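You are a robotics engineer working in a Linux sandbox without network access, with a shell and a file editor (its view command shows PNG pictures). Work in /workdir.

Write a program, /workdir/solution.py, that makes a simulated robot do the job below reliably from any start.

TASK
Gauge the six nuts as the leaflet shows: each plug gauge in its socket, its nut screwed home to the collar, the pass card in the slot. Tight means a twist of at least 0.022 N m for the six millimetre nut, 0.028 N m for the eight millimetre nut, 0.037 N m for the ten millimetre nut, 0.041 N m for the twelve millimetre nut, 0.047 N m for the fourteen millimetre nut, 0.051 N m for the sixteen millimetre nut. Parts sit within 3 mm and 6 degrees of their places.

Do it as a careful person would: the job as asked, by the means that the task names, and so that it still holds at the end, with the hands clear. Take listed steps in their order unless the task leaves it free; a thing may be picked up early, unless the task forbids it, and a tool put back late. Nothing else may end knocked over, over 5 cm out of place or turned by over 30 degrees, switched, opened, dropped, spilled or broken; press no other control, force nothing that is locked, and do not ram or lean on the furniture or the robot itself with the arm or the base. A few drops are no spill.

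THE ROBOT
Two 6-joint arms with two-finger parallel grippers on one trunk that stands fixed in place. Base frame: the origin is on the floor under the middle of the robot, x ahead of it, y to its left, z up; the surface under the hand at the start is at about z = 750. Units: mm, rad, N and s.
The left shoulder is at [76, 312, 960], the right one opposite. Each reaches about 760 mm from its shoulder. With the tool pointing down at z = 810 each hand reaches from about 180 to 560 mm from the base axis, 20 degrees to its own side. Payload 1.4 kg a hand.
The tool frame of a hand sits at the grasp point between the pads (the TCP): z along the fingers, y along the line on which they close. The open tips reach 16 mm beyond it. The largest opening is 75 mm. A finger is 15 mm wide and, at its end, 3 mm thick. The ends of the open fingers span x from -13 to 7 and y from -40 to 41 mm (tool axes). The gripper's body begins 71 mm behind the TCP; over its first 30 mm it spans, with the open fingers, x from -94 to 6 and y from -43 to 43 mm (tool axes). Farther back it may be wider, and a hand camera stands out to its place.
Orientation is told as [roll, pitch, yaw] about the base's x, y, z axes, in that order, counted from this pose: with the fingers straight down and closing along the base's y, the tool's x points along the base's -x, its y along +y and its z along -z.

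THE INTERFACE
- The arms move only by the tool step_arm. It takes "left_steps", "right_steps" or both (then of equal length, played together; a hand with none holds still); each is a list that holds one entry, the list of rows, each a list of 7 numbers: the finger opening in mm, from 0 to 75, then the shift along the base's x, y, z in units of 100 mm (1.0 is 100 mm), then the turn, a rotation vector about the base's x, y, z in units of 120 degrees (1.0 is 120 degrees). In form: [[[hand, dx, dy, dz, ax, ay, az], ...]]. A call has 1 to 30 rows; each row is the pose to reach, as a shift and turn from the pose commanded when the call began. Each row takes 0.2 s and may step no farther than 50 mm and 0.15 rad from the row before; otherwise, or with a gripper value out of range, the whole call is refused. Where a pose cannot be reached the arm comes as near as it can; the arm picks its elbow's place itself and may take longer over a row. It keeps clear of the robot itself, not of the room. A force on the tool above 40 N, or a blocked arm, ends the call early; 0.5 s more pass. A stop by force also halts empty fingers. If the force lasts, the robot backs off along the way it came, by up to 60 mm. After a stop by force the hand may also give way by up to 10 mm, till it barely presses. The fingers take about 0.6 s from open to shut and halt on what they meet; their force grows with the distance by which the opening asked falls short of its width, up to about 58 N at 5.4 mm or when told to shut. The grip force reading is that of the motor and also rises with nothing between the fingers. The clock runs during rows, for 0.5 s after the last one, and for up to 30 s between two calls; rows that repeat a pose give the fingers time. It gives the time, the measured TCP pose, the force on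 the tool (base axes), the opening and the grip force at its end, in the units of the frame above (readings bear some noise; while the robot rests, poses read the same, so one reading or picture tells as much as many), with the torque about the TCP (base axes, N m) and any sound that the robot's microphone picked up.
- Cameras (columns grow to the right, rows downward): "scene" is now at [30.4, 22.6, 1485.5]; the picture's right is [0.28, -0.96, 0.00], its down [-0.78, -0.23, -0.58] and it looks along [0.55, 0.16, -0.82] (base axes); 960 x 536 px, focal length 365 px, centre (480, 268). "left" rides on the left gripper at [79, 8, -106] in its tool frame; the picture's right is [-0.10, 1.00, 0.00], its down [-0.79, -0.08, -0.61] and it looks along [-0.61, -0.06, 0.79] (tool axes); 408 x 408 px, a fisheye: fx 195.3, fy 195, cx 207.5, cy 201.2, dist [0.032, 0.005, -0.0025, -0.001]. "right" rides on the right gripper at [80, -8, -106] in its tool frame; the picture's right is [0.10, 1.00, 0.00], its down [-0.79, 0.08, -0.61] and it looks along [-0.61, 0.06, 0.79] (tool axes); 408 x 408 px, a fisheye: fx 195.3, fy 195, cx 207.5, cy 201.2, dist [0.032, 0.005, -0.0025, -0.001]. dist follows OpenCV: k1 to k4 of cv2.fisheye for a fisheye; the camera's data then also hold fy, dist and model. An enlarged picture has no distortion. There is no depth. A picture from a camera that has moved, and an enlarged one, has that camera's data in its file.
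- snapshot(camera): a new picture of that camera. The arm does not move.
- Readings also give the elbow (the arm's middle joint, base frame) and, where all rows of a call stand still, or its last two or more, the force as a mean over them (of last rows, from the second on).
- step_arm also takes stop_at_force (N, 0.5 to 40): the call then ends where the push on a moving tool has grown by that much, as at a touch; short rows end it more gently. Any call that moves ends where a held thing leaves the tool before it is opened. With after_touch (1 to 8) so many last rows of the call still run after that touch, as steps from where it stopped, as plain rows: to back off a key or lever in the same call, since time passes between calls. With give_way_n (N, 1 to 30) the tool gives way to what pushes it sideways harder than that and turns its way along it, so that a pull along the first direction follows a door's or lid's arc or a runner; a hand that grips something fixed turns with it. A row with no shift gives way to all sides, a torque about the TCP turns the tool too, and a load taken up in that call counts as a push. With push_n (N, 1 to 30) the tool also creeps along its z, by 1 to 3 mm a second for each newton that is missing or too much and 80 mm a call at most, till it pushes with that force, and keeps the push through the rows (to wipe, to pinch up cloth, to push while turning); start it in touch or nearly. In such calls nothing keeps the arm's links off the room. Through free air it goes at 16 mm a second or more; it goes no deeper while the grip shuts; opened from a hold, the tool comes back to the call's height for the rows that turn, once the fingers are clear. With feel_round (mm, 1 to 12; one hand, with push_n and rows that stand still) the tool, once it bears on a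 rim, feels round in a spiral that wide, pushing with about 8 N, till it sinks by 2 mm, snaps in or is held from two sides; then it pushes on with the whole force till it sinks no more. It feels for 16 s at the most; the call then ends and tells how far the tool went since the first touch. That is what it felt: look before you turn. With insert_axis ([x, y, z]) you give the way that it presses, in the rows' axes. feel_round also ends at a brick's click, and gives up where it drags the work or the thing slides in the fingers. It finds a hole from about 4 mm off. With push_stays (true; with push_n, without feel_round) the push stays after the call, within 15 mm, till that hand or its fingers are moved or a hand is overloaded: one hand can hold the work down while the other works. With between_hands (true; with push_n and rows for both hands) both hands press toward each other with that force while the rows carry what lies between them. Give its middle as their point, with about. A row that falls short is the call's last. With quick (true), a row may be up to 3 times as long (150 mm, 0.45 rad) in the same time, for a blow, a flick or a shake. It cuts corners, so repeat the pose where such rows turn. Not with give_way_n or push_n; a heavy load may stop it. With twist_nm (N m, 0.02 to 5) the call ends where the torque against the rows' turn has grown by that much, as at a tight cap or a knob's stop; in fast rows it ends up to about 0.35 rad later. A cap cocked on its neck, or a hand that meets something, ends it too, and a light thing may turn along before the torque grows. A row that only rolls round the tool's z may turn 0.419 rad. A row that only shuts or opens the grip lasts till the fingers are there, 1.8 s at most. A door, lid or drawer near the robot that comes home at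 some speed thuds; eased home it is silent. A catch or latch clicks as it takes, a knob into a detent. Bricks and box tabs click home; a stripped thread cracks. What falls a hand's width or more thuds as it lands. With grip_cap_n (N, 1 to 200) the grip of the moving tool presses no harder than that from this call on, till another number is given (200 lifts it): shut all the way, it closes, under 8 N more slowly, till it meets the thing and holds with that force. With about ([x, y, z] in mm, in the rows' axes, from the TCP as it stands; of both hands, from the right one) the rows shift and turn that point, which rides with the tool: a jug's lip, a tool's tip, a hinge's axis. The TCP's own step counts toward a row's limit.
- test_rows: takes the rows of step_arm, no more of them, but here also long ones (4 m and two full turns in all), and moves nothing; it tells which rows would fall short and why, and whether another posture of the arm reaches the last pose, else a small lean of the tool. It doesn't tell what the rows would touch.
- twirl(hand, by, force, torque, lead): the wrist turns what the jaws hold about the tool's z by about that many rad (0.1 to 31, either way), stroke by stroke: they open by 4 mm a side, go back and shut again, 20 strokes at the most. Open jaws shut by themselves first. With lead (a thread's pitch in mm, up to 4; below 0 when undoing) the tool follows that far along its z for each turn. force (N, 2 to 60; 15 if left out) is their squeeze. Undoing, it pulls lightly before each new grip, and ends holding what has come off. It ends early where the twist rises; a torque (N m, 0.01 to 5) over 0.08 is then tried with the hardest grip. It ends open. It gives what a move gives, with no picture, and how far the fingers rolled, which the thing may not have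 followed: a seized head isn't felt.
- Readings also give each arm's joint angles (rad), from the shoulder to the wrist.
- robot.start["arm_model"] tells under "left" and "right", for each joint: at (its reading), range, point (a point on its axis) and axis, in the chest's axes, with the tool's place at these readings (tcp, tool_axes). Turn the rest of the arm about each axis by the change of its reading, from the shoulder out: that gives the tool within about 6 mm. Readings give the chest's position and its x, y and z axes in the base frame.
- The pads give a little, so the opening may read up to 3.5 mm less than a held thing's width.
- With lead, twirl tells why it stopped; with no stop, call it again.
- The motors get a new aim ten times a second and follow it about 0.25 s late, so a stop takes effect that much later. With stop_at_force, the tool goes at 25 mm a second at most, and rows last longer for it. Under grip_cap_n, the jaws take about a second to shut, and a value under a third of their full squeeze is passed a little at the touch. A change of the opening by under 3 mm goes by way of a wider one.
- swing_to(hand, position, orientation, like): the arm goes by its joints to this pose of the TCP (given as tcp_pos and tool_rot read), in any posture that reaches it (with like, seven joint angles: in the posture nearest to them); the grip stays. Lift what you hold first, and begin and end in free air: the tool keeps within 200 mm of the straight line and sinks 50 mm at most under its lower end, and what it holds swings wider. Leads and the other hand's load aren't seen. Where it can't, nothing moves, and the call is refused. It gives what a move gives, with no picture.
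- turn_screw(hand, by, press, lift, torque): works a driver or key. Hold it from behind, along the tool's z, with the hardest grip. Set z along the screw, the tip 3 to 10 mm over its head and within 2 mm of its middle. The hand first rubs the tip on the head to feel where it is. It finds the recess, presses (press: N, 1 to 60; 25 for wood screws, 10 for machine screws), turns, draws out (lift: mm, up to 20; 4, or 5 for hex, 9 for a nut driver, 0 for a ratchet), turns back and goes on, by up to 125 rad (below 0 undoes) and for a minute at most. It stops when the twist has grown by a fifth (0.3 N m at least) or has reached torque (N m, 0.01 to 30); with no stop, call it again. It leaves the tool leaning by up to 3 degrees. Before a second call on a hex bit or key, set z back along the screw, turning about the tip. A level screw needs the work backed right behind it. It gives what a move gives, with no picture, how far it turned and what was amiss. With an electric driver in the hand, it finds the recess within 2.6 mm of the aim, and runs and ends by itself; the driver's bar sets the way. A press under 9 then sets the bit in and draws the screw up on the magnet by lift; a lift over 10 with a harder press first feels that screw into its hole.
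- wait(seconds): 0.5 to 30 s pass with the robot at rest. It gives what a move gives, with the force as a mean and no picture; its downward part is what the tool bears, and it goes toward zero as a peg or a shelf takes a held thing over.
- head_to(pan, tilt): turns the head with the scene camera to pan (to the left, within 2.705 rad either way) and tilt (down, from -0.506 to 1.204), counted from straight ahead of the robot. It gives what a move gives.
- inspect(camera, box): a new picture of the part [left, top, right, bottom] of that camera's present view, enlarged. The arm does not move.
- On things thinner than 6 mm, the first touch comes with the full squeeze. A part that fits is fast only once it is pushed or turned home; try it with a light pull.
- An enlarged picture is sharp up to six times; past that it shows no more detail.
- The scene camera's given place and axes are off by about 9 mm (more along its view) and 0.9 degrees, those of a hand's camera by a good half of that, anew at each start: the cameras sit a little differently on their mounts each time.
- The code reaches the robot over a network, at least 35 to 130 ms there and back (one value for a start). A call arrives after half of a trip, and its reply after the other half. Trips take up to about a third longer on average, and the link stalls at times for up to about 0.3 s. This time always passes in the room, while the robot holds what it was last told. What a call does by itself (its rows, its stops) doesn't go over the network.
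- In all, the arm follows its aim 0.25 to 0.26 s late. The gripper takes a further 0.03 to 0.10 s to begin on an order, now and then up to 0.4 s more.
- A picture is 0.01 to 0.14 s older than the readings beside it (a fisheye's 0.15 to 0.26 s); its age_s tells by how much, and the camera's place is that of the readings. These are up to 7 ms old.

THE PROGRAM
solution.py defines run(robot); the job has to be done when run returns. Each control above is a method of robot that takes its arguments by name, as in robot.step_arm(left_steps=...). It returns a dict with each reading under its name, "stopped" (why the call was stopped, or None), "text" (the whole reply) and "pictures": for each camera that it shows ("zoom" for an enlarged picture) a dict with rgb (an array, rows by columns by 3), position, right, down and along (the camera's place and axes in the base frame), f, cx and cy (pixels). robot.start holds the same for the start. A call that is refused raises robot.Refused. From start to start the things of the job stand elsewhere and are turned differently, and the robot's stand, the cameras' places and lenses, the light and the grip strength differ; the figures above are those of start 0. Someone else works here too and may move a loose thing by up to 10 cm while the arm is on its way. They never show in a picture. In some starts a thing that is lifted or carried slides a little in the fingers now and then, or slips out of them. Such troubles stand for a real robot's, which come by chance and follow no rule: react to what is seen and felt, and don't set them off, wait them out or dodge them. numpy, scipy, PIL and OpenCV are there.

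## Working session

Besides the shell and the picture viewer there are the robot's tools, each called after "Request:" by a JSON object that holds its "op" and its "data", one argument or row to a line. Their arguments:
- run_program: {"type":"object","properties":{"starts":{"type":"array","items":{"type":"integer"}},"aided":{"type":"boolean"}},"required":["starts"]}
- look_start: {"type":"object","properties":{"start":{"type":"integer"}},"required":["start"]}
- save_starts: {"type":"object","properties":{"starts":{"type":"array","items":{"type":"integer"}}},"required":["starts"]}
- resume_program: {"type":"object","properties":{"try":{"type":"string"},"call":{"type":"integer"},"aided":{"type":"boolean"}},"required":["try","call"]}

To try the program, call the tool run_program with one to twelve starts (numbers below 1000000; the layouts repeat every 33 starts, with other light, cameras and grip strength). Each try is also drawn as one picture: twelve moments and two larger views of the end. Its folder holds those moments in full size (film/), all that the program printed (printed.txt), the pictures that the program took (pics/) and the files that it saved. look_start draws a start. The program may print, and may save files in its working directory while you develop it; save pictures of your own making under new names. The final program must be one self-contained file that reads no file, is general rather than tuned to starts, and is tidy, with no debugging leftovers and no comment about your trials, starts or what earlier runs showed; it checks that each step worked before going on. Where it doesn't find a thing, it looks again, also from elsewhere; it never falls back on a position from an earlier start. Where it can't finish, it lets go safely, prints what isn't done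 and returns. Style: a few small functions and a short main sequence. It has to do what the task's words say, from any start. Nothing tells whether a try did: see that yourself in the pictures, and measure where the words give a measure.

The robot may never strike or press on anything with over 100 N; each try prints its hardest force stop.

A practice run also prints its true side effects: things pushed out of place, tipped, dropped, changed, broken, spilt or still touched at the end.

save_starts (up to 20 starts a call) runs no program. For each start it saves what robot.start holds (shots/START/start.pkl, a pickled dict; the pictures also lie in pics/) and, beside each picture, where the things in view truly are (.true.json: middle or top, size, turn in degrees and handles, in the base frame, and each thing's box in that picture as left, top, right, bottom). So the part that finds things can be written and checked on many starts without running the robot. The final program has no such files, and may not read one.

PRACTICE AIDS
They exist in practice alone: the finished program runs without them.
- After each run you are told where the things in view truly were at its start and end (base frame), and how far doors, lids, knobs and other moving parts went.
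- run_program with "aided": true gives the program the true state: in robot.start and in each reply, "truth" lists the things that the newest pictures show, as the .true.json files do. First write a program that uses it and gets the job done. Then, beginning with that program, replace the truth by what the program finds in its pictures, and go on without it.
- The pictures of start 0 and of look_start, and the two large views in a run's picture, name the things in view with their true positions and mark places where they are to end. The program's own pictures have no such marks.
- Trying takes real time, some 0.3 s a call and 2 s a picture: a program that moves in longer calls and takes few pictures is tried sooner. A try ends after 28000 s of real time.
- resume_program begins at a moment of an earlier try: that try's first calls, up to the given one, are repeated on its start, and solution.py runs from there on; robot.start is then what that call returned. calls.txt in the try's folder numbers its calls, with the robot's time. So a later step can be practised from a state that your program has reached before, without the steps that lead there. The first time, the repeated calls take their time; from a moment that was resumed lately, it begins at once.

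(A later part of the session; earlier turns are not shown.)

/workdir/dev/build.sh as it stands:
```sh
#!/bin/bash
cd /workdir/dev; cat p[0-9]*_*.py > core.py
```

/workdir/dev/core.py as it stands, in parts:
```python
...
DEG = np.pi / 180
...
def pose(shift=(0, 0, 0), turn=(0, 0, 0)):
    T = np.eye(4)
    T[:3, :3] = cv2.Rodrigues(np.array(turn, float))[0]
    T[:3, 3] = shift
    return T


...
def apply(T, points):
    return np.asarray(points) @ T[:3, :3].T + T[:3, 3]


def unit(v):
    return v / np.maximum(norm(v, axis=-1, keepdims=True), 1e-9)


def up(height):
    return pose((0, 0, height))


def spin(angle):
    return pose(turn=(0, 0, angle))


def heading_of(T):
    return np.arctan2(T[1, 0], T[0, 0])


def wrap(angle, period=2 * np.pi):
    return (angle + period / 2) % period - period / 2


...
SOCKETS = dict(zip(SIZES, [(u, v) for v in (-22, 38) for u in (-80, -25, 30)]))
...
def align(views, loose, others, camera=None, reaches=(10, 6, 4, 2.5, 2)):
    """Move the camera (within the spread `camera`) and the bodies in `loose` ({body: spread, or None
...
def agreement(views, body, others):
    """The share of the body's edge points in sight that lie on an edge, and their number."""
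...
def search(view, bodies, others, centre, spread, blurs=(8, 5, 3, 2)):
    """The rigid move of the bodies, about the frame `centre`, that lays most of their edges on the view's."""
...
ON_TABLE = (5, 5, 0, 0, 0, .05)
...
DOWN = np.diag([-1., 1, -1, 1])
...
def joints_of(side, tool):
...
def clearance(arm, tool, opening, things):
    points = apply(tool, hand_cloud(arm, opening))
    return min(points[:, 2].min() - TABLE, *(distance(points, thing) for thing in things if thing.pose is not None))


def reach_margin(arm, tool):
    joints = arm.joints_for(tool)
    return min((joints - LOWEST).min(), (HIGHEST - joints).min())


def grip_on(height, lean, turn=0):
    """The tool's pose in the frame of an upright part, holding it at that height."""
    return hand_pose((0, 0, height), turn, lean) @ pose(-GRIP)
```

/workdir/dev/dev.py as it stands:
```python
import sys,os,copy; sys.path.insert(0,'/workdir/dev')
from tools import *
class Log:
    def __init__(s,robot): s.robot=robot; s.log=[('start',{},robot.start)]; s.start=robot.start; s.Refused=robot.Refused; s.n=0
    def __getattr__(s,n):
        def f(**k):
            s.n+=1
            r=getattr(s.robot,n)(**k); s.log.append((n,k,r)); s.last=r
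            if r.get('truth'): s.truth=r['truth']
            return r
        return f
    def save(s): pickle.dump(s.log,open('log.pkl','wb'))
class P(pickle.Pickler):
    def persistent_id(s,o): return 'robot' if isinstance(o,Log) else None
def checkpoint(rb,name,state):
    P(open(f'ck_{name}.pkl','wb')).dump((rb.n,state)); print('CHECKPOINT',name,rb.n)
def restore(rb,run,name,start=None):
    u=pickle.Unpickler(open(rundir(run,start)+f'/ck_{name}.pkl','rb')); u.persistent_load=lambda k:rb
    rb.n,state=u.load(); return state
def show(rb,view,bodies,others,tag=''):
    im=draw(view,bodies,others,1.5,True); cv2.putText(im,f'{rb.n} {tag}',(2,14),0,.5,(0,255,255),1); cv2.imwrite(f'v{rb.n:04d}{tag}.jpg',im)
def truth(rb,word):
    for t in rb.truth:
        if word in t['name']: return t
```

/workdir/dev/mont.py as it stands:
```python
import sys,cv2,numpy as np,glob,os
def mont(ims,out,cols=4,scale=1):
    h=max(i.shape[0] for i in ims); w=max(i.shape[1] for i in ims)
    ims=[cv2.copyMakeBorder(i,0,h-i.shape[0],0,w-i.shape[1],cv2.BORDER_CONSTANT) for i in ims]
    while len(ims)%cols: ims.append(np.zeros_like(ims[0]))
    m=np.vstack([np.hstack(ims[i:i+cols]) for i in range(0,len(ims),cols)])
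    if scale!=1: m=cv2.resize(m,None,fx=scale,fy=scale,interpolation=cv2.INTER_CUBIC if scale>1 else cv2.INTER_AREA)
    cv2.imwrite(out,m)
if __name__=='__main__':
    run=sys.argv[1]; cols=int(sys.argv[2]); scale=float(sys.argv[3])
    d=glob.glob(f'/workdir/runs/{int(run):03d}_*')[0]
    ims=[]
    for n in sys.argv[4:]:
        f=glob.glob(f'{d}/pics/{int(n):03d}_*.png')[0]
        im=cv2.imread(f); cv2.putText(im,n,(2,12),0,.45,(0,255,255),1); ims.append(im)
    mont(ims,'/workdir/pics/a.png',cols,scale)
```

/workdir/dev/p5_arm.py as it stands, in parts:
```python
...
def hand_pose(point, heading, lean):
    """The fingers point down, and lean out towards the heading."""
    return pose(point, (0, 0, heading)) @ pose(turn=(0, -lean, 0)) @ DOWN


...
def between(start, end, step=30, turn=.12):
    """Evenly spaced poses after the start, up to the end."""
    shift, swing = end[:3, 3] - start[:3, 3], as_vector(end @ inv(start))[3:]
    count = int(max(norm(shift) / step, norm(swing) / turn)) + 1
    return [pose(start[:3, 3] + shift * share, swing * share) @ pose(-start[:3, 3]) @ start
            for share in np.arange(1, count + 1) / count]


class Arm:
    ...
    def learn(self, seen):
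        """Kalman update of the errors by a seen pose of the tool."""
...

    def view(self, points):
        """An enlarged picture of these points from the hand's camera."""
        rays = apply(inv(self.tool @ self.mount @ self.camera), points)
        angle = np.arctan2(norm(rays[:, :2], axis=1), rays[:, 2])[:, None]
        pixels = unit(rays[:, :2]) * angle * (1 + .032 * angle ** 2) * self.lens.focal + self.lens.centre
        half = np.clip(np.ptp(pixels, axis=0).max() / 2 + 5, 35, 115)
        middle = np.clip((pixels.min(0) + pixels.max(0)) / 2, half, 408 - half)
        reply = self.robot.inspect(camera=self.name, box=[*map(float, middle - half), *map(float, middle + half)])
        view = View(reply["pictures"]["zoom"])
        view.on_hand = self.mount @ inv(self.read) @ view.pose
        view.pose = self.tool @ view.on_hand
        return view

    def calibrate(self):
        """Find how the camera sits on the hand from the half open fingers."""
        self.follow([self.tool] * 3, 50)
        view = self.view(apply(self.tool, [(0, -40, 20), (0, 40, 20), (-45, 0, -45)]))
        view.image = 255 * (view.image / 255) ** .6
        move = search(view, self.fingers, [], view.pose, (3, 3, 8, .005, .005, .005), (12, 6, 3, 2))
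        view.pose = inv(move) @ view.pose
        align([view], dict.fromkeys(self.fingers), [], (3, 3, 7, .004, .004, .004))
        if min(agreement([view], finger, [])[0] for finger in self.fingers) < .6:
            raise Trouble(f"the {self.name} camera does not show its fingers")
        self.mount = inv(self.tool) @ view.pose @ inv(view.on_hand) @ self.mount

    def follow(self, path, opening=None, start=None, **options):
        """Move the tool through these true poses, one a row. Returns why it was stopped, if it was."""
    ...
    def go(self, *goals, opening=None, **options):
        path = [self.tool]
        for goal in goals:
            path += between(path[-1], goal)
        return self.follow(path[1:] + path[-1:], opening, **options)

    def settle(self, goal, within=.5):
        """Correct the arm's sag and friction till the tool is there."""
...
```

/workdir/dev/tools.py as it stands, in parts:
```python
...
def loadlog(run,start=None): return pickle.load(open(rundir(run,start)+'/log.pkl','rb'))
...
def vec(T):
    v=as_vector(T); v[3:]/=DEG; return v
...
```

Request:
{"op": "run_program", "data": {
  "starts": [0],
  "aided": true
}}

```text
start 0: the program ran to its end; ended at 72 s after 66 calls; force stops 0; side effects: none; picture: runs/007_start0/film.png
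truly, at the start (base frame, mm): white plug gauge middle [509.0, 216.0, 793.0], turned -70.0 degrees; yellow plug gauge middle [406.0, 179.0, 794.0], turned -70.0 degrees; red plug gauge middle [458.0, 198.0, 795.0], turned -70.0 degrees; green plug gauge middle [490.0, 269.0, 795.0], turned -70.0 degrees; blue plug gauge middle [387.0, 232.0, 796.0], turned -70.0 degrees; purple plug gauge middle [438.0, 250.0, 796.0], turned -70.0 degrees; green pass card middle [347.0, 188.0, 787.0], turned -70.0 degrees; six millimetre nut middle [450.0, -294.0, 762.0], turned 41.0 degrees; eight millimetre nut middle [506.0, -230.0, 765.0], turned -105.0 degrees; ten millimetre nut middle [539.0, -240.0, 768.0], turned -87.0 degrees; twelve millimetre nut middle [429.0, -245.0, 771.0], turned -87.0 degrees; fourteen millimetre nut middle [494.0, -279.0, 774.0], turned -77.0 degrees; sixteen millimetre nut middle [541.0, -292.0, 777.0], turned -87.0 degrees; small open cardboard box middle [503.0, -543.0, 867.0], turned 90.0 degrees; first off tray middle [485.0, -269.0, 758.0], turned -87.0 degrees; wooden gauge holder middle [425.0, 215.0, 763.0], turned -70.0 degrees
truly, at the end (base frame, mm): white plug gauge middle [509.0, 216.0, 793.0], turned -70.0 degrees; yellow plug gauge middle [406.0, 179.0, 794.0], turned -70.0 degrees; red plug gauge middle [458.0, 198.0, 795.0], turned -70.0 degrees; green plug gauge middle [490.0, 269.0, 795.0], turned -70.0 degrees; blue plug gauge middle [387.0, 232.0, 796.0], turned -70.0 degrees; purple plug gauge middle [526.0, -20.0, 797.0], turned -91.0 degrees; green pass card middle [347.0, 188.0, 787.0], turned -70.0 degrees; six millimetre nut middle [450.0, -294.0, 762.0], turned 41.0 degrees; eight millimetre nut middle [506.0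, -230.0, 765.0], turned -105.0 degrees; ten millimetre nut middle [539.0, -240.0, 768.0], turned -87.0 degrees; twelve millimetre nut middle [429.0, -245.0, 771.0], turned -87.0 degrees; fourteen millimetre nut middle [494.0, -279.0, 774.0], turned -77.0 degrees; sixteen millimetre nut middle [541.0, -292.0, 777.0], turned -87.0 degrees; leaflet middle [718.0, 47.0, 883.0], turned -94.0 degrees; wooden gauge holder middle [425.0, 215.0, 763.0], turned -70.0 degrees; first off tray middle [485.0, -269.0, 758.0], turned -87.0 degrees
gap 20.6 None []
in hand [ 1.67  0.34  0.11  0.3  -0.81  0.92]
31 over miss [ 2.51  4.17  6.91 -0.27 -0.53  0.23] F [ 6.  -4.7  0.1] gap 20.6 None []
32 fix [ 3.35  1.32  5.75 -0.44  0.66 -0.27] [np.float64(0.9)]
38 hover miss [ 0.78  0.1   0.88 -0.06 -0.09  0.2 ] F [ 0.4  1.2 -1. ] gap 20.6 None []
39 fix [ 0.19 -0.13 -0.37  0.02 -0.02  0.21] [np.float64(0.86)]
45 hover miss [ 0.92 -0.29  0.43 -0.07 -0.31 -0.16] F [ 0.   0.1 -0.3] gap 20.6 None []
46 fix [-0.29 -0.   -0.09 -0.02 -0.03  0.08] [np.float64(0.86)]
51 hover miss [-0.13  0.22 -0.13  0.11  0.08  0.07] F [-0.2  0.5 -1.1] gap 20.6 None []
52 fix [ 0.12 -0.21  0.1   0.01 -0.02  0.05] [np.float64(0.87)]
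in hand [-0.56  0.52 -0.07 -0.08  0.19  0.21]
{'name': 'purple plug gauge', 'centre': [525.0, -19.0, 828.0], 'size': [24.0, 21.0, 80.0], 'yaw': -91.0, 'tilt': 1, 'foot_top_z': [788.0, 869.0]} [514.02 -19.55 785.65   0.07   0.29 -29.08]
CHECKPOINT hover 53
54 z24 miss [-0.08 -0.04 25.4   0.17  0.16  0.  ] F [-0.5  0.6 -1.1] gap 20.6 None []
55 z18 miss [ 0.54 -0.26 20.97  0.08  0.01  0.12] F [-1.3 -0.5 -1.3] gap 20.6 None []
56 z12 miss [ 0.8  -1.08 15.7  -0.07 -0.04  0.13] F [-0.8  0.4 -0.1] gap 20.6 None []
57 z6 miss [ 0.43 -0.81  8.45 -0.07 -0.05  0.06] F [0.6 0.5 0.3] gap 20.6 None []
58 z3 miss [ 0.95 -1.06  6.64 -0.08 -0.04  0.14] F [-0.4  0.4  0.5] gap 20.6 None []
59 z0 miss [ 0.86 -0.99  3.76 -0.07 -0.05  0.11] F [ 7.  -4.3 -1.7] gap 20.6 None []
60 z-3 miss [ 0.55 -0.79 -0.31 -0.07 -0.05  0.05] F [-0.9  1.2 -1.3] gap 20.6 None []
61 z-6 miss [ 1.18 -1.14 -1.06 -0.19 -0.25  0.08] F [ 6.1 -3.   0.1] gap 20.6 None []
62 fix [ 0.34 -0.33 -0.08 -0.01 -0.    0.05] [np.float64(0.89)]
{'name': 'purple plug gauge', 'centre': [526.0, -20.0, 797.0], 'size': [24.0, 21.0, 80.0], 'yaw': -91.0, 'tilt': 1, 'foot_top_z': [757.0, 837.0]} [515.56 -21.85 754.86  -0.09  -0.3  -29.27]
63 open miss [ 2.01 -1.65 -1.06 -0.32 -0.71  0.08] F [-2.1  1.5  1. ] gap 39.6 None []
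64 fix [-0.25  0.13 -0.1   0.   -0.06  0.01] [np.float64(0.88), np.float64(0.84)]
{'name': 'purple plug gauge', 'centre': [526.0, -20.0, 797.0], 'size': [24.0, 21.0, 80.0], 'yaw': -91.0, 'tilt': 0, 'foot_top_z': [757.0, 837.0]} [ 1.68 -0.42 -3.45 -0.29  2.53  0.61]
66 fix [-0.12  0.88  0.19  0.01  0.04 -0.07] [np.float64(0.87), np.float64(0.9)]
{'name': 'purple plug gauge', 'centre': [526.0, -20.0, 797.0], 'size': [24.0, 21.0, 80.0], 'yaw': -91.0, 'tilt': 0, 'foot_top_z': [757.0, 837.0]} [ 1.14 -0.34 -3.89 -0.2   1.5  -2.88]
CHECKPOINT placed 66
```

```bash
cd /workdir; head -24 runs/007_start0/printed.txt; cat > dev/vm.py <<'E'
import sys,glob,cv2
sys.path.insert(0,'/workdir/dev')
from mont import mont
run=int(sys.argv[1]); st=sys.argv[2]; cols=int(sys.argv[3]); scale=float(sys.argv[4])
fs=sorted(glob.glob(f'/workdir/runs/{run:03d}_start{st}/v*.jpg'))
if len(sys.argv)>5:
    if '-' in sys.argv[5]:
        lo,hi=map(int,sys.argv[5].split('-')); fs=[f for f in fs if lo<=int(f.split('/v')[-1][:4])<=hi]
    else: fs=[f for f in fs if str(int(f.split('/v')[-1][:4])) in sys.argv[5:]]
print(len(fs)); mont([cv2.imread(f) for f in fs],'/workdir/pics/a.png',cols,scale)
E
python3 dev/vm.py 7 0 4 .75
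```

```text
[ 3.28 -0.27  0.98 -0.07  0.22  0.19]
[-3.   -1.67  7.94 -0.5   0.52  0.11]
CHECKPOINT survey 11
clear 10.186682918758105 0.739167904399713 0.7645643601917045 0.5613341437671839
13 fix [ 11.14  -6.58 -15.48  -1.76  -3.16  -1.3 ] [np.float64(1.0)]
19 hover miss [ 0.05  0.12  0.44 -0.14 -0.05 -0.19] F [-0.5  0.3  0.4] gap 40.1 None []
20 fix [ 0.48 -0.26 -0.81 -0.05 -0.04  0.03] [np.float64(0.99)]
24 down miss [ 0.11 -0.66 -0.36 -0.09 -0.03 -0.06] F [-0.8  0.2 -1.9] gap 40.1 None []
25 down miss [-0.09  0.15 -0.27 -0.08  0.02  0.06] F [0.7 0.1 1.2] gap 40.1 None []
26 fix [-0.33  0.09 -0.48 -0.05 -0.02  0.04] [np.float64(0.95), np.float64(0.74)]
27 down miss [-0.05  0.22  0.3  -0.28 -0.04 -0.02] F [0.4 0.  0.1] gap 40.1 None []
28 shut miss [-0.03  0.71  0.01  0.08  0.01 -0.01] F [-1.6  0.   0.2] gap 20.6 None []
29 lift miss [-4.96  0.03 -8.88  0.14  1.76  0.02] F [-2.   0.9 -3. ] gap 20.6 None []
in hand [ 1.67  0.34  0.11  0.3  -0.81  0.92]
31 over miss [ 2.51  4.17  6.91 -0.27 -0.53  0.23] F [ 6.  -4.7  0.1] gap 20.6 None []
32 fix [ 3.35  1.32  5.75 -0.44  0.66 -0.27] [np.float64(0.9)]
38 hover miss [ 0.78  0.1   0.88 -0.06 -0.09  0.2 ] F [ 0.4  1.2 -1. ] gap 20.6 None []
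39 fix [ 0.19 -0.13 -0.37  0.02 -0.02  0.21] [np.float64(0.86)]
45 hover miss [ 0.92 -0.29  0.43 -0.07 -0.31 -0.16] F [ 0.   0.1 -0.3] gap 20.6 None []
46 fix [-0.29 -0.   -0.09 -0.02 -0.03  0.08] [np.float64(0.86)]
51 hover miss [-0.13  0.22 -0.13  0.11  0.08  0.07] F [-0.2  0.5 -1.1] gap 20.6 None []
52 fix [ 0.12 -0.21  0.1   0.01 -0.02  0.05] [np.float64(0.87)]
in hand [-0.56  0.52 -0.07 -0.08  0.19  0.21]
{'name': 'purple plug gauge', 'centre': [525.0, -19.0, 828.0], 'size': [24.0, 21.0, 80.0], 'yaw': -91.0, 'tilt': 1, 'foot_top_z': [788.0, 869.0]} [514.02 -19.55 785.65   0.07   0.29 -29.08]
12
```

View /workdir/pics/a.png

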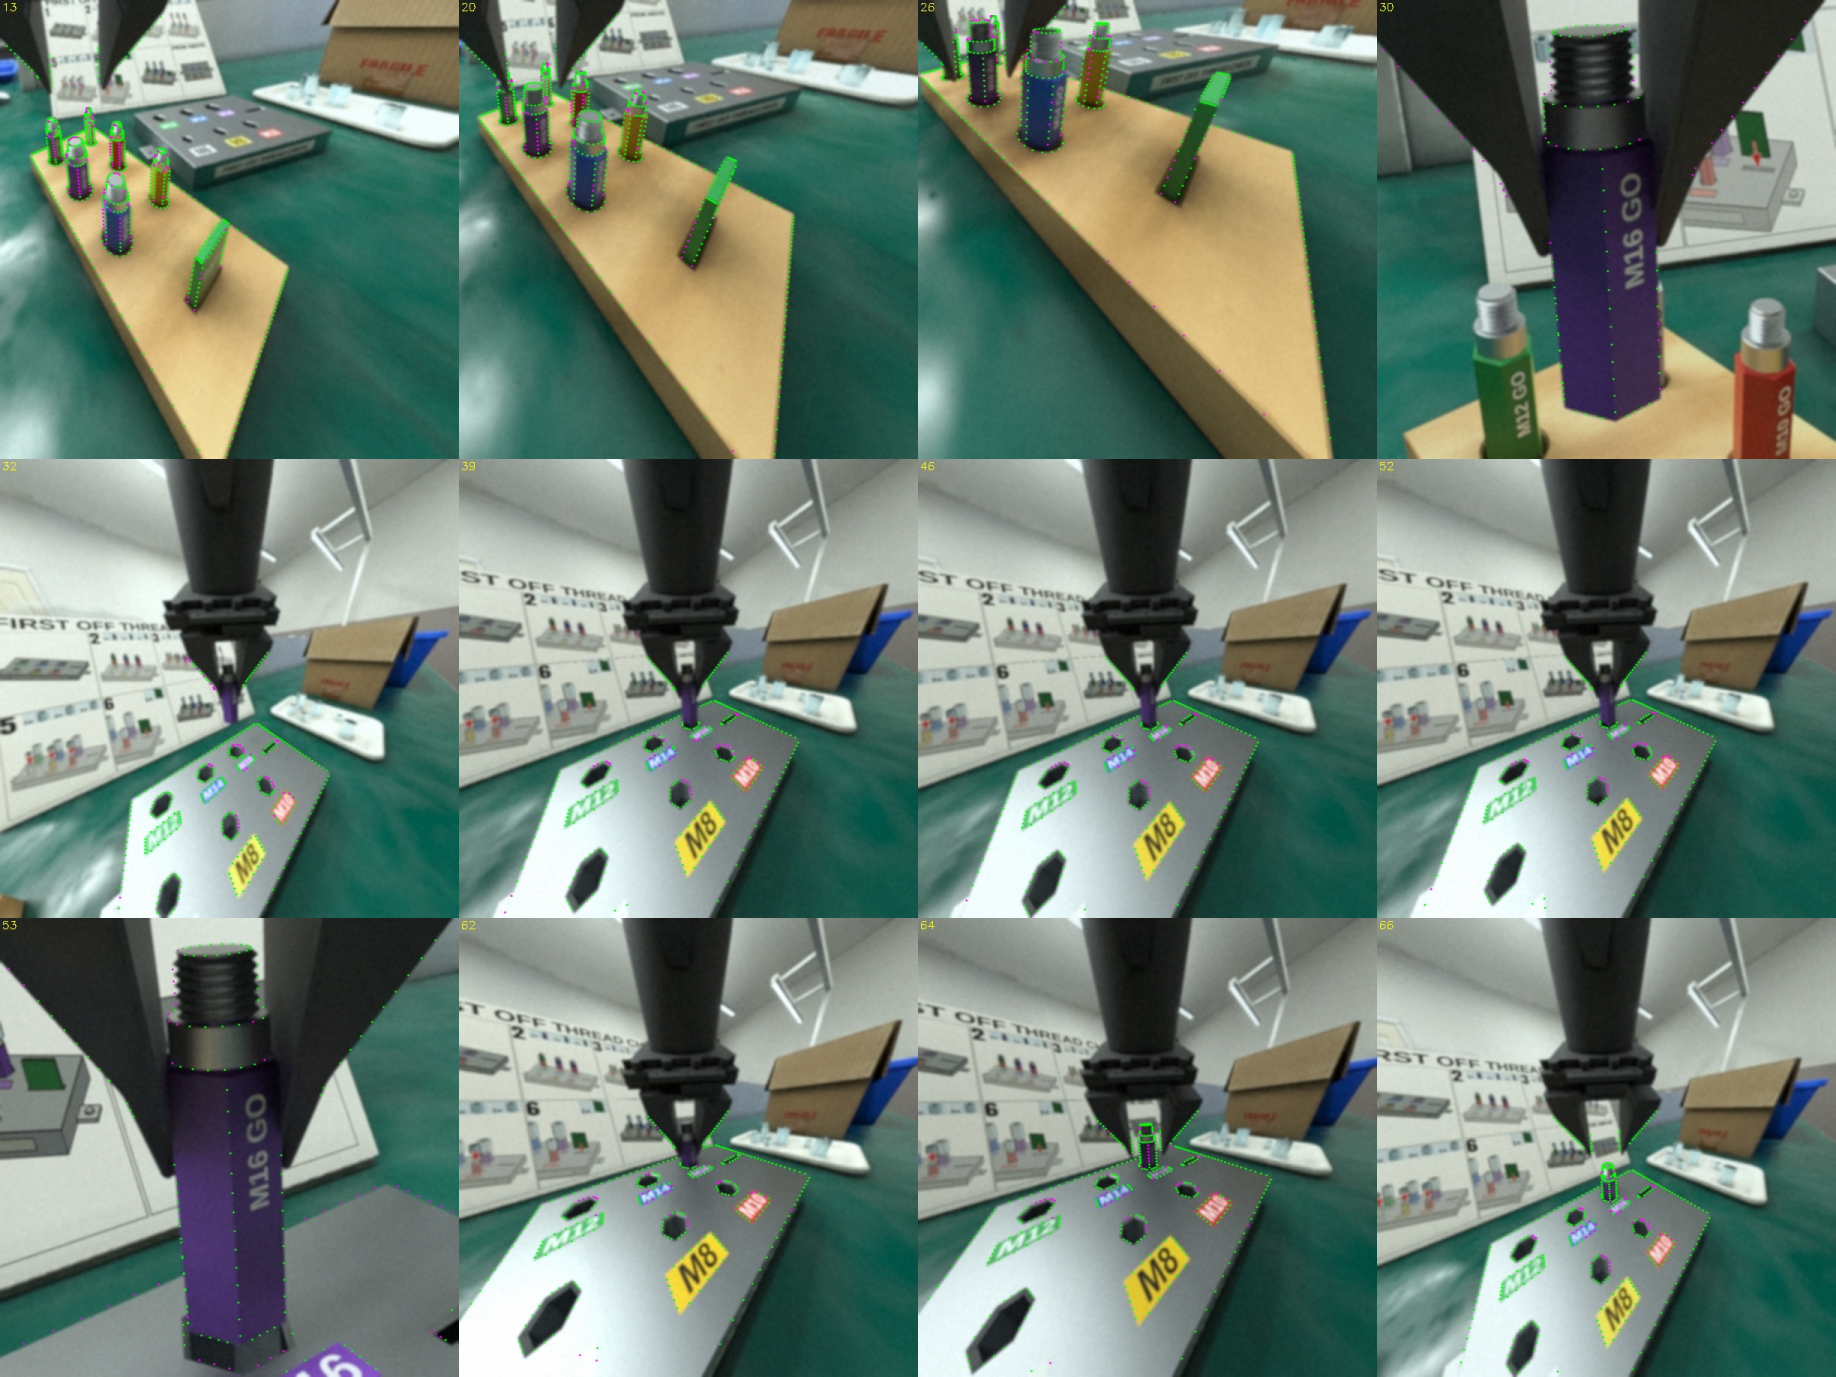

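```bash
cd /workdir; cat > dev/fric0.py <<'E'
import sys; sys.path.insert(0,'/workdir/dev')
from tools import *
def rd(r,h): return pose(r[h+'_tcp_pos'],Rotation.from_euler('xyz',r[h+'_tool_rot']).as_rotvec())@DOWN
def track(log,h):
    side=1 if h=='left' else -1
    cmd=rd(log[0][2],h); out=[]
    for i,(n,k,r) in enumerate(log):
        if n=='step_arm' and h+'_steps' in k:
            path=[]
            for row in k[h+'_steps'][0]:
                T=pose(turn=np.array(row[4:])*120*DEG)@cmd; T[:3,3]=cmd[:3,3]+np.array(row[1:4])*100; path.append(joints_of(side,T))
            out.append((i,joints_of(side,cmd),np.array(path),joints_of(side,rd(r,h)),r)); cmd=T
    return out
if __name__=='__main__':
  for run,st,h in ((7,0,'left'),(6,38,'right')):
    print(run,st,h)
    for i,q0,path,q,r in track(loadlog(run,st),h):
        p=np.vstack([q0,path]); k=max(0,len(p)-5)
        print(i,len(path),'move',((p[-1]-p[k])*1000).round(0),'lag',((q-path[-1])*1000).round(1),r[h+'_wrist_force'])
E
python3 dev/fric0.py
```

```text
7 0 left
1 4 move [ 179. -155.   52.  112.   -9. -179.] lag [ 0.1 -7.9  9.3 -9.2  4.8  2.8] [0.6, 0.0, 0.5]
2 3 move [-0. -0.  0.  0.  0.  0.] lag [-0.4 -1.8  6.1 -0.8  3.6  3.3] [-0.8, -0.5, -1.0]
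12 15 move [ -55.  187.   70. -389.  -13.  -27.] lag [-1.3 -4.2 -8.4 10.1  6.2  5.1] [0.0, 0.3, 1.7]
14 4 move [  32.  211.   -6. -142.  -49.  -48.] lag [ 0.5 -2.  -1.   5.2  0.5 -0.6] [-2.3, 0.2, 0.3]
15 2 move [-6. -5. -5.  4.  5.  6.] lag [ 2.5  2.9 -6.   3.3 -4.7 -4.4] [3.5, 0.0, 1.0]
16 2 move [-2. -5.  5.  2.  5.  4.] lag [ 1.3  6.1 -3.2 -0.8  3.6 -1.1] [2.1, 0.6, 1.1]
17 2 move [ 5. -3. -3.  4. -8. -3.] lag [ 0.1  8.7 -1.8  4.9  1.5  2.1] [-0.7, -0.2, -1.0]
18 2 move [ 2. -3. -1. -6.  2. -3.] lag [ 2.   6.6 -1.1  4.9 -0.7  3.4] [0.5, -0.7, -0.7]
19 2 move [-6.  2. -1.  0.  2. -1.] lag [ 5.3  5.2 -0.8  5.  -5.4  0.3] [-0.5, 0.3, 0.4]
21 2 move [-2.  6. -4.  0.  3.  3.] lag [ 6.  -1.  -0.5  6.  -8.2 -0.9] [-1.0, 0.3, 0.4]
22 2 move [-1.  6. -0. -1.  3.  1.] lag [ 4.4 -3.  -0.5  2.6 -3.9 -3.6] [-1.1, -0.2, 0.0]
23 2 move [ 6.  2.  0.  3. -4.  3.] lag [-0.3 -2.9 -1.   2.4  1.7  0.5] [-1.0, 0.4, -0.4]
24 3 move [   5.  101.   59. -160.   -6.   -4.] lag [-1.3 -2.2  0.1 -0.2  0.4  1.3] [-0.8, 0.2, -1.9]
25 2 move [ 1. -1. -0.  2.  1. -1.] lag [-0.3 -1.6  0.7 -1.  -0.9  2.1] [0.7, 0.1, 1.2]
27 2 move [-7.  2. -2.  1.  4.  1.] lag [ 5.1 -3.1  1.9 -2.  -6.7  1.8] [0.4, 0.0, 0.1]
28 4 move [-0. -0.  0.  0.  0.  0.] lag [ 1.1 -1.8  0.7 -0.4 -0.6 -0.1] [-1.6, 0.0, 0.2]
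29 4 move [  -1. -195. -166.  360.   -1.    2.] lag [-0.1 15.5  6.4  7.3 -0.4  1.5] [-2.0, 0.9, -3.0]
31 11 move [-100.  314. -552.  234.   -4.   -6.] lag [ 5.4 -0.7  0.5 18.8 -3.3  1.5] [6.0, -4.7, 0.1]
33 4 move [ -10.   27.  191. -218.   -5.    1.] lag [ 2.9  2.7 -1.9 18.1  0.7 -0.5] [4.9, -3.5, -0.4]
34 2 move [ 6. -4.  3.  0. -4.  2.] lag [ 0.3  7.1  7.8 13.2 -2.4 -2.4] [-10.1, 6.2, -1.3]
35 2 move [  3.  -4. -10.   5.   3.   2.] lag [-2.2 11.9 -7.4 19.7  1.  -0. ] [-0.5, -0.3, -1.4]
36 2 move [ 3. -5. 16. -7. -4. -2.] lag [-1.6  9.7  9.1  8.5 -2.1  1.3] [8.8, -5.1, -1.0]
37 2 move [ -2.   3. -17.  11.   3.  -1.] lag [ 0.6 10.9  5.3  9.3 -1.   2.9] [-8.2, 5.8, -1.5]
38 2 move [-2. -2.  4. -1. -1. -2.] lag [ 0.  11.2  1.9 10.5  0.6  5.4] [0.4, 1.2, -1.0]
40 2 move [-0.  2. -0.  0. -2.  1.] lag [-0.   7.5  5.  11.  -4.  -2.9] [-0.8, 1.2, 0.0]
41 2 move [-1.  4. -3. -0.  5.  8.] lag [ 1.2 10.2 -7.  19.9 -6.8 -3.9] [-5.9, 4.5, -1.3]
42 2 move [-1. -3. 12. -9.  3.  1.] lag [ 1.8  9.4 -4.7 19.1 -9.5 -4.9] [1.5, -0.3, -0.7]
43 2 move [-1.  1. -2.  1.  3.  1.] lag [ 1.7  6.2 12.7  4.6 -6.  -1.8] [-0.8, 0.3, -1.3]
44 2 move [ -0.   3. -18.  15.  -4.  -3.] lag [ 1.8  4.8 -0.6 15.  -2.   1.4] [-1.3, 1.0, -1.3]
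45 2 move [ -0.   1.  14. -11.  -4.  -3.] lag [ 2.7  3.6  1.8  8.6 -1.8 -2.1] [0.0, 0.1, -0.3]
47 2 move [ 0.  1. -1.  6. -1.  5.] lag [ 1.4  2.6  3.   5.7 -1.3 -5.1] [0.4, -0.4, -0.8]
48 2 move [ 1.  1. -1.  3. -1.  3.] lag [ 1.4  1.4  7.3  3.7 -1.8 -2.4] [-0.1, -1.2, -0.3]
49 2 move [ 1.  1. -4.  2.  0. -3.] lag [ 1.9  1.2 10.8  2.5 -1.8  1.1] [-1.6, 1.3, 0.3]
50 2 move [ 1.  0. -4.  1.  0. -4.] lag [ 2.   2.4 10.5  6.  -3.5 -3.8] [-0.1, -0.8, -0.1]
51 2 move [ 1. -1.  0. -3.  2.  5.] lag [-0.1  3.7  7.7  9.7 -2.3 -3.1] [-0.2, 0.5, -1.1]
54 4 move [ -0.   6.  12. -18.   0.   1.] lag [ 0.5  5.1 -1.9 19.5 -2.5 -4. ] [-0.5, 0.6, -1.1]
55 4 move [ -0.   6.  12. -19.   0.   0.] lag [-0.4  3.5 -4.  20.2 -1.5 -2.3] [-1.3, -0.5, -1.3]
56 4 move [ -2.   7.  11. -18.   0.   0.] lag [ 0.3  3.7 -6.8 20.6 -2.6 -0.8] [-0.8, 0.4, -0.1]
57 4 move [  1.   7.  11. -18.   0.   0.] lag [ 0.2  2.9 -0.1 14.6 -3.2 -1.9] [0.6, 0.5, 0.3]
58 4 move [ 1.  4.  5. -9.  0.  0.] lag [-0.1  4.2 -7.5 20.7 -2.6 -0.7] [-0.4, 0.4, 0.5]
59 4 move [ 0.  4.  5. -9.  0.  0.] lag [-1.7  3.5 -6.6 20.5 -3.  -1.3] [7.0, -4.3, -1.7]
60 4 move [-2.  4.  5. -9.  0.  0.] lag [ 0.8  3.1 -1.5 15.7 -3.4 -2.2] [-0.9, 1.2, -1.3]
61 4 move [ 1.  4.  4. -9.  0.  0.] lag [-0.4 -0.5 -2.4 16.2 -3.1 -1.9] [6.1, -3.0, 0.1]
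63 4 move [ 0. -0.  0. -0.  0.  0.] lag [-0.1 -2.1  3.3  4.3 -1.  -2.3] [-2.1, 1.5, 1.0]
65 4 move [   5.  -59. -140.  213.   -4.   -2.] lag [-1.5  6.   0.3  1.8  1.4 -1.8] [-1.5, 0.0, -1.2]
6 38 right
2 14 move [-357.  102. -110.    9.    0.  356.] lag [  2.4  -2.3  -1.   -0.4 -13.4  -4.4] [-0.8, 0.9, -0.7]
50 9 move [ 309.    6.    6. -138.  -52. -303.] lag [-2.9 -1.6  4.4  0.3  4.9  7.5] [0.1, -0.6, 0.1]
51 14 move [ 19.  85. -73. -47.   6.  21.] lag [  2.  -11.   13.2  -2.9  -6.2  -7.5] [-1.2, 0.1, 0.1]
54 8 move [  14.   27.  -31.   38.  -68. -100.] lag [ 1.  -6.3  6.7 -5.9 -2.4  3.4] [-1.2, -0.7, 0.0]
57 8 move [-17.  -3.   5.  -5.  77.  92.] lag [ 3.5  4.6  3.6 -1.6 -6.9 -1.3] [0.7, 0.5, 0.2]
60 8 move [-16.  19. -41.  54.  72. 104.] lag [ 3.1 -6.1  7.6 -8.3 -6.7 -0.1] [-2.3, -0.1, -0.2]
63 8 move [ 17.  -1.   6.  -7. -78. -94.] lag [-2.   4.1 -1.   3.6  2.3  2.5] [0.4, 1.3, 0.3]
65 4 move [-25. -29.  37. -17.   8.  23.] lag [ 2.8  2.3  5.4 -0.8 -1.4 -0.4] [2.0, 1.4, 0.8]
67 4 move [ 27.  24. -41.  17. -17. -21.] lag [-3.3 -8.8  9.3 -7.6  2.2  3.5] [-1.8, -1.6, -0.1]
69 4 move [ 36.  35. -43.  22. -23. -27.] lag [-1.9 -8.2  9.8 -2.6  3.2  2.5] [-1.1, -0.5, 0.1]
71 4 move [-32. -25.  39. -20.  18.  24.] lag [ 1.8  5.3  6.4 -0.4 -0.3 -4.3] [-0.3, 0.3, -0.9]
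73 4 move [ -4.   9.  32. -53.   4.   7.] lag [ 1.5 -4.3 -2.7  9.3 -2.1 -6.3] [1.0, 0.1, 0.8]
75 4 move [  0. -13. -20.  42.   2.   2.] lag [ 0.   3.7  4.2  2.6  0.7 -0.5] [0.4, -0.5, -1.0]
77 10 move [ -8.  11. -33.  90.  36. 123.] lag [  1.9 -11.5   7.5  -1.5  -0.9   0.5] [-1.6, 0.3, 0.1]
80 17 move [   8.   23.  -39.   59.  -45. -119.] lag [ -0.8 -13.7  19.9 -14.6   3.2   5.9] [-1.5, -1.4, -0.8]
83 10 move [-11.   9. -24.  50.  45. 114.] lag [  0.5 -10.5   8.9  -1.9  -0.4  -1.3] [-0.9, -0.5, -0.6]
86 8 move [  13.  -15.   44. -134.   -8.   -8.] lag [-2.3  1.7 -1.1 10.2  6.4  0.7] [1.2, 0.7, 0.4]
89 12 move [-194. -110.  -14.  251.   11.   74.] lag [-1.5  1.6  6.6 -3.2 -2.5 -1.3] [-0.5, 0.4, -1.2]
90 9 move [-284.  119.  -88.   72.  -54.  288.] lag [-0.7 -6.3  2.6  1.5  0.8  2. ] [-0.7, 1.4, -0.2]
```

```bash
cd /workdir; python3 - <<'E'
p='dev/p5_arm.py'; s=open(p).read()
a=s.index("    def view(self, points)"); b=s.index("        reply = self.robot.inspect")
s=s[:a]+'''    def view(self, point, half):
        """An enlarged picture from the hand's camera, of so many pixels each side of the point."""
        ray = apply(inv(self.tool @ self.mount @ self.camera), point)
        angle = np.arctan2(norm(ray[:2]), ray[2])
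        middle = unit(ray[:2]) * angle * (1 + .032 * angle ** 2) * self.lens.focal + self.lens.centre
        middle = np.clip(middle, half, self.lens.size - half)
'''+s[b:]
s=s.replace("self.view(apply(self.tool, [(0, -40, 20), (0, 40, 20), (-45, 0, -45)]))","self.view(apply(self.tool, (-10, 0, -15)), 70)")
open(p,'w').write(s)
E
dev/build.sh
cat >> dev/dev.py <<'E'
def fix(rb,b,arm,anchors,point,wide=False,loose={},half=45):
    point=np.array(point,float); others=b.things+arm.fingers; before=arm.tool; was={k:k.pose for k in loose}
    V=[arm.view(point-(0,0,45),105)]
    if not wide: V.append(arm.view(point,half))
    if wide: V[0].pose=inv(search(V[0],anchors,others,V[0].pose,[8,8,8,.05,.05,.05]))@V[0].pose
    align(V,dict.fromkeys(anchors),others,(6,6,6,.04,.04,.04))
    arm.learn(V[0].pose@inv(V[0].on_hand))
    was={k:k.pose for k in loose}
    if loose: align(V[-1:],loose,others)
    print(rb.n,'fix',vec(inv(before)@arm.tool),[round(float(agreement(V,a,others)[0]),2) for a in [anchors[0],*loose]],*[vec(inv(was[k])@k.pose) for k in loose])
    if arm.held in loose: arm.in_hand=inv(arm.tool)@arm.held.pose
    for i,v in enumerate(V): show(rb,v,anchors+list(loose)+arm.fingers,others,'ab'[i])
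    return V
def rep(rb,arm,tag,goal):
    L=[l for l in arm.reply['text'].split('\n') if not l.startswith(('t:','left_','right_','chest','head','left joints','right joints'))]
    print(rb.n,tag,'miss',vec(pose(-goal[:3,3])@arm.tool@inv(goal)@pose(goal[:3,3])),'F',arm.force,'Mz',arm.reply[arm.name+'_torque'][2],'gap',arm.gap,arm.reply['stopped'] or '',L or '')
def facing(a,T,off=0):
    rad=np.arctan2(T[1,3]-300*a.side,T[0,3]-60)+off
    return T@spin(np.round(wrap(rad-heading_of(T))/(60*DEG))*60*DEG)
E
cat > solution.py <<'E'
import sys; sys.path.insert(0,'/workdir/dev')
from dev import *
def run(robot):
    rb=Log(robot)
    try: main(rb)
    finally: rb.save()
def main(rb):
    b,arms=restore(rb,7,'placed')
    L=arms['left']; a=arms['right']; g=b.gauges[16]; n=b.nuts[16]; F=b.fixture; lean=32*DEG
    g.pose=F.pose@pose((*SOCKETS[16],5))
    fix(rb,b,L,[F],apply(g.pose,(0,0,55)),loose={g:(1,1,3,.01,.01,.05)},half=55)
    L.go(up(60)@L.tool,hand_pose((300,300,1000),0,.3),hand_pose((190,480,1000),0,0))
    G=grip_on(24,lean); n.pose=facing(a,n.pose); pick=n.pose@G
    print('clear',clearance(a,pick,40,[t for t in b.things if t is not n]),reach_margin(a,pick))
    a.go(hand_pose((300,-300,1000),0,.3),up(100)@pick,opening=40)
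    H=[b.tray,*b.on_tray]; mid=apply(n.pose,(0,0,24))
    fix(rb,b,a,H,mid,True)
    a.go(up(45)@pick); a.settle(up(45)@pick,1.5)
    fix(rb,b,a,H,mid,loose={n:ON_TABLE})
    pick=n.pose@G; a.settle(up(45)@pick,1.5); a.go(pick); a.settle(pick,1); rep(rb,a,'down',pick)
    a.follow([a.tool]*4,0,grip_cap_n=25); rep(rb,a,'shut',pick)
    fix(rb,b,a,[t for t in H if t is not n],mid,loose={n:ON_TABLE})
    a.held,a.in_hand=n,inv(a.tool)@n.pose; print('in hand',vec(inv(G)@inv(a.in_hand)),vec(a.in_hand@G))
    top=apply(g.pose,(0,0,80)); rad=np.arctan2(top[1]+300,top[0]-60)
    seat=lambda z,ang: pose(apply(g.pose,(0,0,80+z)),(0,0,rad+ang*DEG))@inv(a.in_hand)
    a.go(up(130)@pick,seat(45,30))
    fix(rb,b,a,[F],top,True)
    for k in range(2):
        a.go(seat(6,30)); a.settle(seat(6,30),1); rep(rb,a,'hover',seat(6,30))
        fix(rb,b,a,[F],top+(0,0,10),loose={g:(.5,.5,1,.01,.01,.05),n:(1,1,1,.02,.02,.02)},half=55)
    print(truth(rb,'purple'),vec(g.pose)); print(truth(rb,'sixteen'),vec(n.pose))
    checkpoint(rb,'nuthover',(b,arms))
    a.settle(seat(6,30),1); z0=6
    for z in (3,1,-1,-3,-5,-7):
        a.follow(between(seat(z0,30),seat(z,30),.7),start=True); z0=z; rep(rb,a,f'z{z}',seat(0,30))
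    fix(rb,b,a,[F],top+(0,0,10),loose={g:(.5,.5,1,.01,.01,.05),n:(1,1,1,.02,.02,.02)},half=55)
    print(truth(rb,'purple'),vec(g.pose)); print(truth(rb,'sixteen'),vec(n.pose))
    checkpoint(rb,'nuton',(b,arms))
    for ang in (30,15,0,-15):
        a.follow([seat(z,ang-d) for d in (5,10,15)],start=True); rep(rb,a,f'a{ang-15}',seat(0,ang-15))
    fix(rb,b,a,[F],top+(0,0,10),loose={g:(.5,.5,1,.01,.01,.05),n:(1,1,1,.02,.02,.02)},half=55)
    print(truth(rb,'purple'),vec(g.pose)); print(truth(rb,'sixteen'),vec(n.pose))
    checkpoint(rb,'turned',(b,arms))
E
```

```text
(no output)
```

Request:
{"op": "resume_program", "data": {
  "try": "007_start0",
  "call": 66,
  "aided": true
}}

```text
start 0: the program ran to its end; ended at 120 s after 45 calls; force stops 0; side effects: fo nut16 is still touched; picture: runs/008_start0/film.png
truly, at the start (base frame, mm): white plug gauge middle [509.0, 216.0, 793.0], turned -70.0 degrees; yellow plug gauge middle [406.0, 179.0, 794.0], turned -70.0 degrees; red plug gauge middle [458.0, 198.0, 795.0], turned -70.0 degrees; green plug gauge middle [490.0, 269.0, 795.0], turned -70.0 degrees; blue plug gauge middle [387.0, 232.0, 796.0], turned -70.0 degrees; purple plug gauge middle [438.0, 250.0, 796.0], turned -70.0 degrees; green pass card middle [347.0, 188.0, 787.0], turned -70.0 degrees; six millimetre nut middle [450.0, -294.0, 762.0], turned 41.0 degrees; eight millimetre nut middle [506.0, -230.0, 765.0], turned -105.0 degrees; ten millimetre nut middle [539.0, -240.0, 768.0], turned -87.0 degrees; twelve millimetre nut middle [429.0, -245.0, 771.0], turned -87.0 degrees; fourteen millimetre nut middle [494.0, -279.0, 774.0], turned -77.0 degrees; sixteen millimetre nut middle [541.0, -292.0, 777.0],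 turned -87.0 degrees; small open cardboard box middle [503.0, -543.0, 867.0], turned 90.0 degrees; first off tray middle [485.0, -269.0, 758.0], turned -87.0 degrees; wooden gauge holder middle [425.0, 215.0, 763.0], turned -70.0 degrees
truly, at the end (base frame, mm): white plug gauge middle [509.0, 216.0, 793.0], turned -70.0 degrees; yellow plug gauge middle [406.0, 179.0, 794.0], turned -70.0 degrees; red plug gauge middle [458.0, 198.0, 795.0], turned -70.0 degrees; green plug gauge middle [490.0, 269.0, 795.0], turned -70.0 degrees; blue plug gauge middle [387.0, 232.0, 796.0], turned -70.0 degrees; purple plug gauge middle [526.0, -19.0, 797.0], turned -92.0 degrees; green pass card middle [347.0, 188.0, 787.0], turned -70.0 degrees; eight millimetre nut middle [506.0, -230.0, 765.0], turned -105.0 degrees; ten millimetre nut middle [539.0, -240.0, 768.0], turned -87.0 degrees; twelve millimetre nut middle [429.0, -245.0, 771.0], turned -87.0 degrees; fourteen millimetre nut middle [494.0, -279.0, 774.0], turned -77.0 degrees; sixteen millimetre nut middle [526.0, -18.0, 861.0], turned -58.0 degrees; leaflet middle [718.0, 47.0, 883.0], turned -94.0 degrees; wooden gauge holder middle [425.0, 215.0, 763.0], turned -70.0 degrees; first off tray middle [485.0, -269.0, 758.0], turned -87.0 degrees
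.46 -0.02 -0.04  0.04] [0.96, 0.9, 0.85] [ 0.07  0.06 -0.23  0.11 -0.04 -0.09] [-0.71  0.18 -0.25  0.14 -0.25  0.05]
{'name': 'purple plug gauge', 'centre': [526.0, -20.0, 797.0], 'size': [24.0, 21.0, 80.0], 'yaw': -91.0, 'tilt': 0, 'foot_top_z': [757.0, 837.0]} [514.86 -20.52 754.72   0.01  -0.2  -90.34]
{'name': 'sixteen millimetre nut', 'centre': [526.0, -22.0, 868.0], 'size': [28.0, 24.0, 48.0], 'yaw': 1.0, 'tilt': 1, 'foot_top_z': [844.0, 892.0]} [514.82 -20.89 841.08   0.26  -0.17  61.87]
CHECKPOINT nuthover 97
98 z3 miss [ 1.25  0.1   8.07  0.26 -0.28  0.24] F [-0.5 -0.3 -1. ] Mz 0.02 gap 23.8  
99 z1 miss [ 2.03  0.58  8.48  0.35 -0.45  0.32] F [ 0.5 -0.6 -0.8] Mz -0.02 gap 23.8  
100 z-1 miss [ 1.57  0.9   5.69  0.31 -0.42  0.3 ] F [-0.3 -0.2 -0.2] Mz 0.01 gap 23.8  
101 z-3 miss [ 0.99  0.8   3.09  0.19 -0.29  0.27] F [-2.1 -1.  -1.2] Mz 0.06 gap 23.8  
102 z-5 miss [ 0.94  1.25  1.49  0.36 -0.35  0.36] F [ 0.6 -0.9 -0.9] Mz 0.02 gap 23.8  
103 z-7 miss [ 0.25  0.71 -1.04  0.15 -0.04  0.35] F [-0.3  0.1  0. ] Mz 0.02 gap 23.8  
105 fix [ 0.13  0.03 -0.41 -0.03 -0.01  0.03] [0.97, 0.87, 0.87] [ 0.07 -0.02  0.   -0.13 -0.03  0.93] [-0.52 -0.53  0.5   0.03  0.18 -0.21]
{'name': 'purple plug gauge', 'centre': [526.0, -20.0, 797.0], 'size': [24.0, 21.0, 80.0], 'yaw': -90.0, 'tilt': 0, 'foot_top_z': [757.0, 837.0]} [514.84 -20.59 754.72  -0.12  -0.13 -89.41]
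{'name': 'sixteen millimetre nut', 'centre': [526.0, -20.0, 861.0], 'size': [28.0, 24.0, 48.0], 'yaw': 1.0, 'tilt': 0, 'foot_top_z': [837.0, 885.0]} [514.94 -20.52 834.47   0.09   0.07  61.71]
CHECKPOINT nuton 105
106 a15 miss [ 0.18  0.31 -0.   -0.17 -0.33 -0.02] F [3.2 1.4 0.9] Mz 0.06 gap 23.8  
107 a0 miss [ 0.25  0.88 -0.45 -0.36 -0.37  0.15] F [-3.  -2.3 -0.2] Mz 0.07 gap 23.8  
108 a-15 miss [ 0.47  1.07  0.28 -0.59 -0.49  0.16] F [ 5.2  2.7 -0.1] Mz 0.08 gap 23.8  
109 a-30 miss [ 1.03  1.2  -0.68 -1.05 -0.26  0.45] F [-8.6 -7.6 -2. ] Mz 0.09 gap 23.8  
111 fix [ 1.41  0.95 -0.98  0.05  0.11 -0.44] [0.99, 0.84, 0.9] [-0.25 -0.24  0.29  0.32 -0.87 -1.38] [ 0.17  0.11  0.33 -0.15  0.29  0.21]
{'name': 'purple plug gauge', 'centre': [526.0, -19.0, 797.0], 'size': [24.0, 21.0, 80.0], 'yaw': -92.0, 'tilt': 1, 'foot_top_z': [757.0, 838.0]} [514.6  -20.33 755.01  -0.54  -1.07 -90.79]
{'name': 'sixteen millimetre nut', 'centre': [526.0, -18.0, 861.0], 'size': [28.0, 24.0, 48.0], 'yaw': -58.0, 'tilt': 1, 'foot_top_z': [836.0, 885.0]} [514.37 -18.79 834.44  -1.5    0.15   2.58]
CHECKPOINT turned 111
```

```bash
cd /workdir; head -14 runs/008_start0/printed.txt; python3 dev/vm.py 8 0 5 .62
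```

```text
68 fix [ 0.07  0.14 -0.68 -0.01 -0.17  0.02] [0.96, 0.77] [-0.06  0.08 -0.22  0.02  0.05 -0.12]
clear 12.62978701734625 1.2580767827234463
71 fix [ 9.33 -4.82 -8.85  0.83 -1.91 -2.12] [1.0]
76 fix [ 0.04  0.3  -0.04 -0.01 -0.13 -0.07] [1.0, 0.77] [0.02 0.01 0.   0.   0.   0.11]
81 down miss [ 0.21  0.48 -0.16  0.18  0.12 -0.05] F [-0.8  0.5 -0.4] Mz 0.01 gap 40.1  
82 shut miss [-0.29  0.3  -0.36  0.12  0.02 -0.  ] F [0.6 0.2 0.3] Mz -0.05 gap 23.8  
84 fix [-0.02  0.    0.5  -0.11  0.02 -0.08] [1.0, 0.78] [1.62 0.08 0.   0.   0.   0.8 ]
in hand [ 1.87  0.12 -0.27  0.23  0.1   0.65] [-1.88 -0.1   0.27 -0.23 -0.1  -0.65]
86 fix [ 3.69  1.91  1.6   0.14  0.33 -0.08] [0.97]
92 hover miss [-0.36 -0.92  0.1  -0.19  0.08  0.07] F [-7.  -3.  -3.1] Mz 0.04 gap 23.8  
94 fix [ 1.09 -1.04  0.39 -0.09 -0.08 -0.06] [0.96, 0.9, 0.91] [ 0.06  0.13  0.17  0.   -0.13 -0.82] [-1.64  0.47  0.14  0.45  0.56  0.11]
95 hover miss [ 0.84  0.26  0.08 -0.04 -0.03  0.26] F [-1.5 -0.7 -2.3] Mz 0.02 gap 23.8  
97 fix [ 0.18  0.1  -0.46 -0.02 -0.04  0.04] [0.96, 0.9, 0.85] [ 0.07  0.06 -0.23  0.11 -0.04 -0.09] [-0.71  0.18 -0.25  0.14 -0.25  0.05]
{'name': 'purple plug gauge', 'centre': [526.0, -20.0, 797.0], 'size': [24.0, 21.0, 80.0], 'yaw': -91.0, 'tilt': 0, 'foot_top_z': [757.0, 837.0]} [514.86 -20.52 754.72   0.01  -0.2  -90.34]
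16
```

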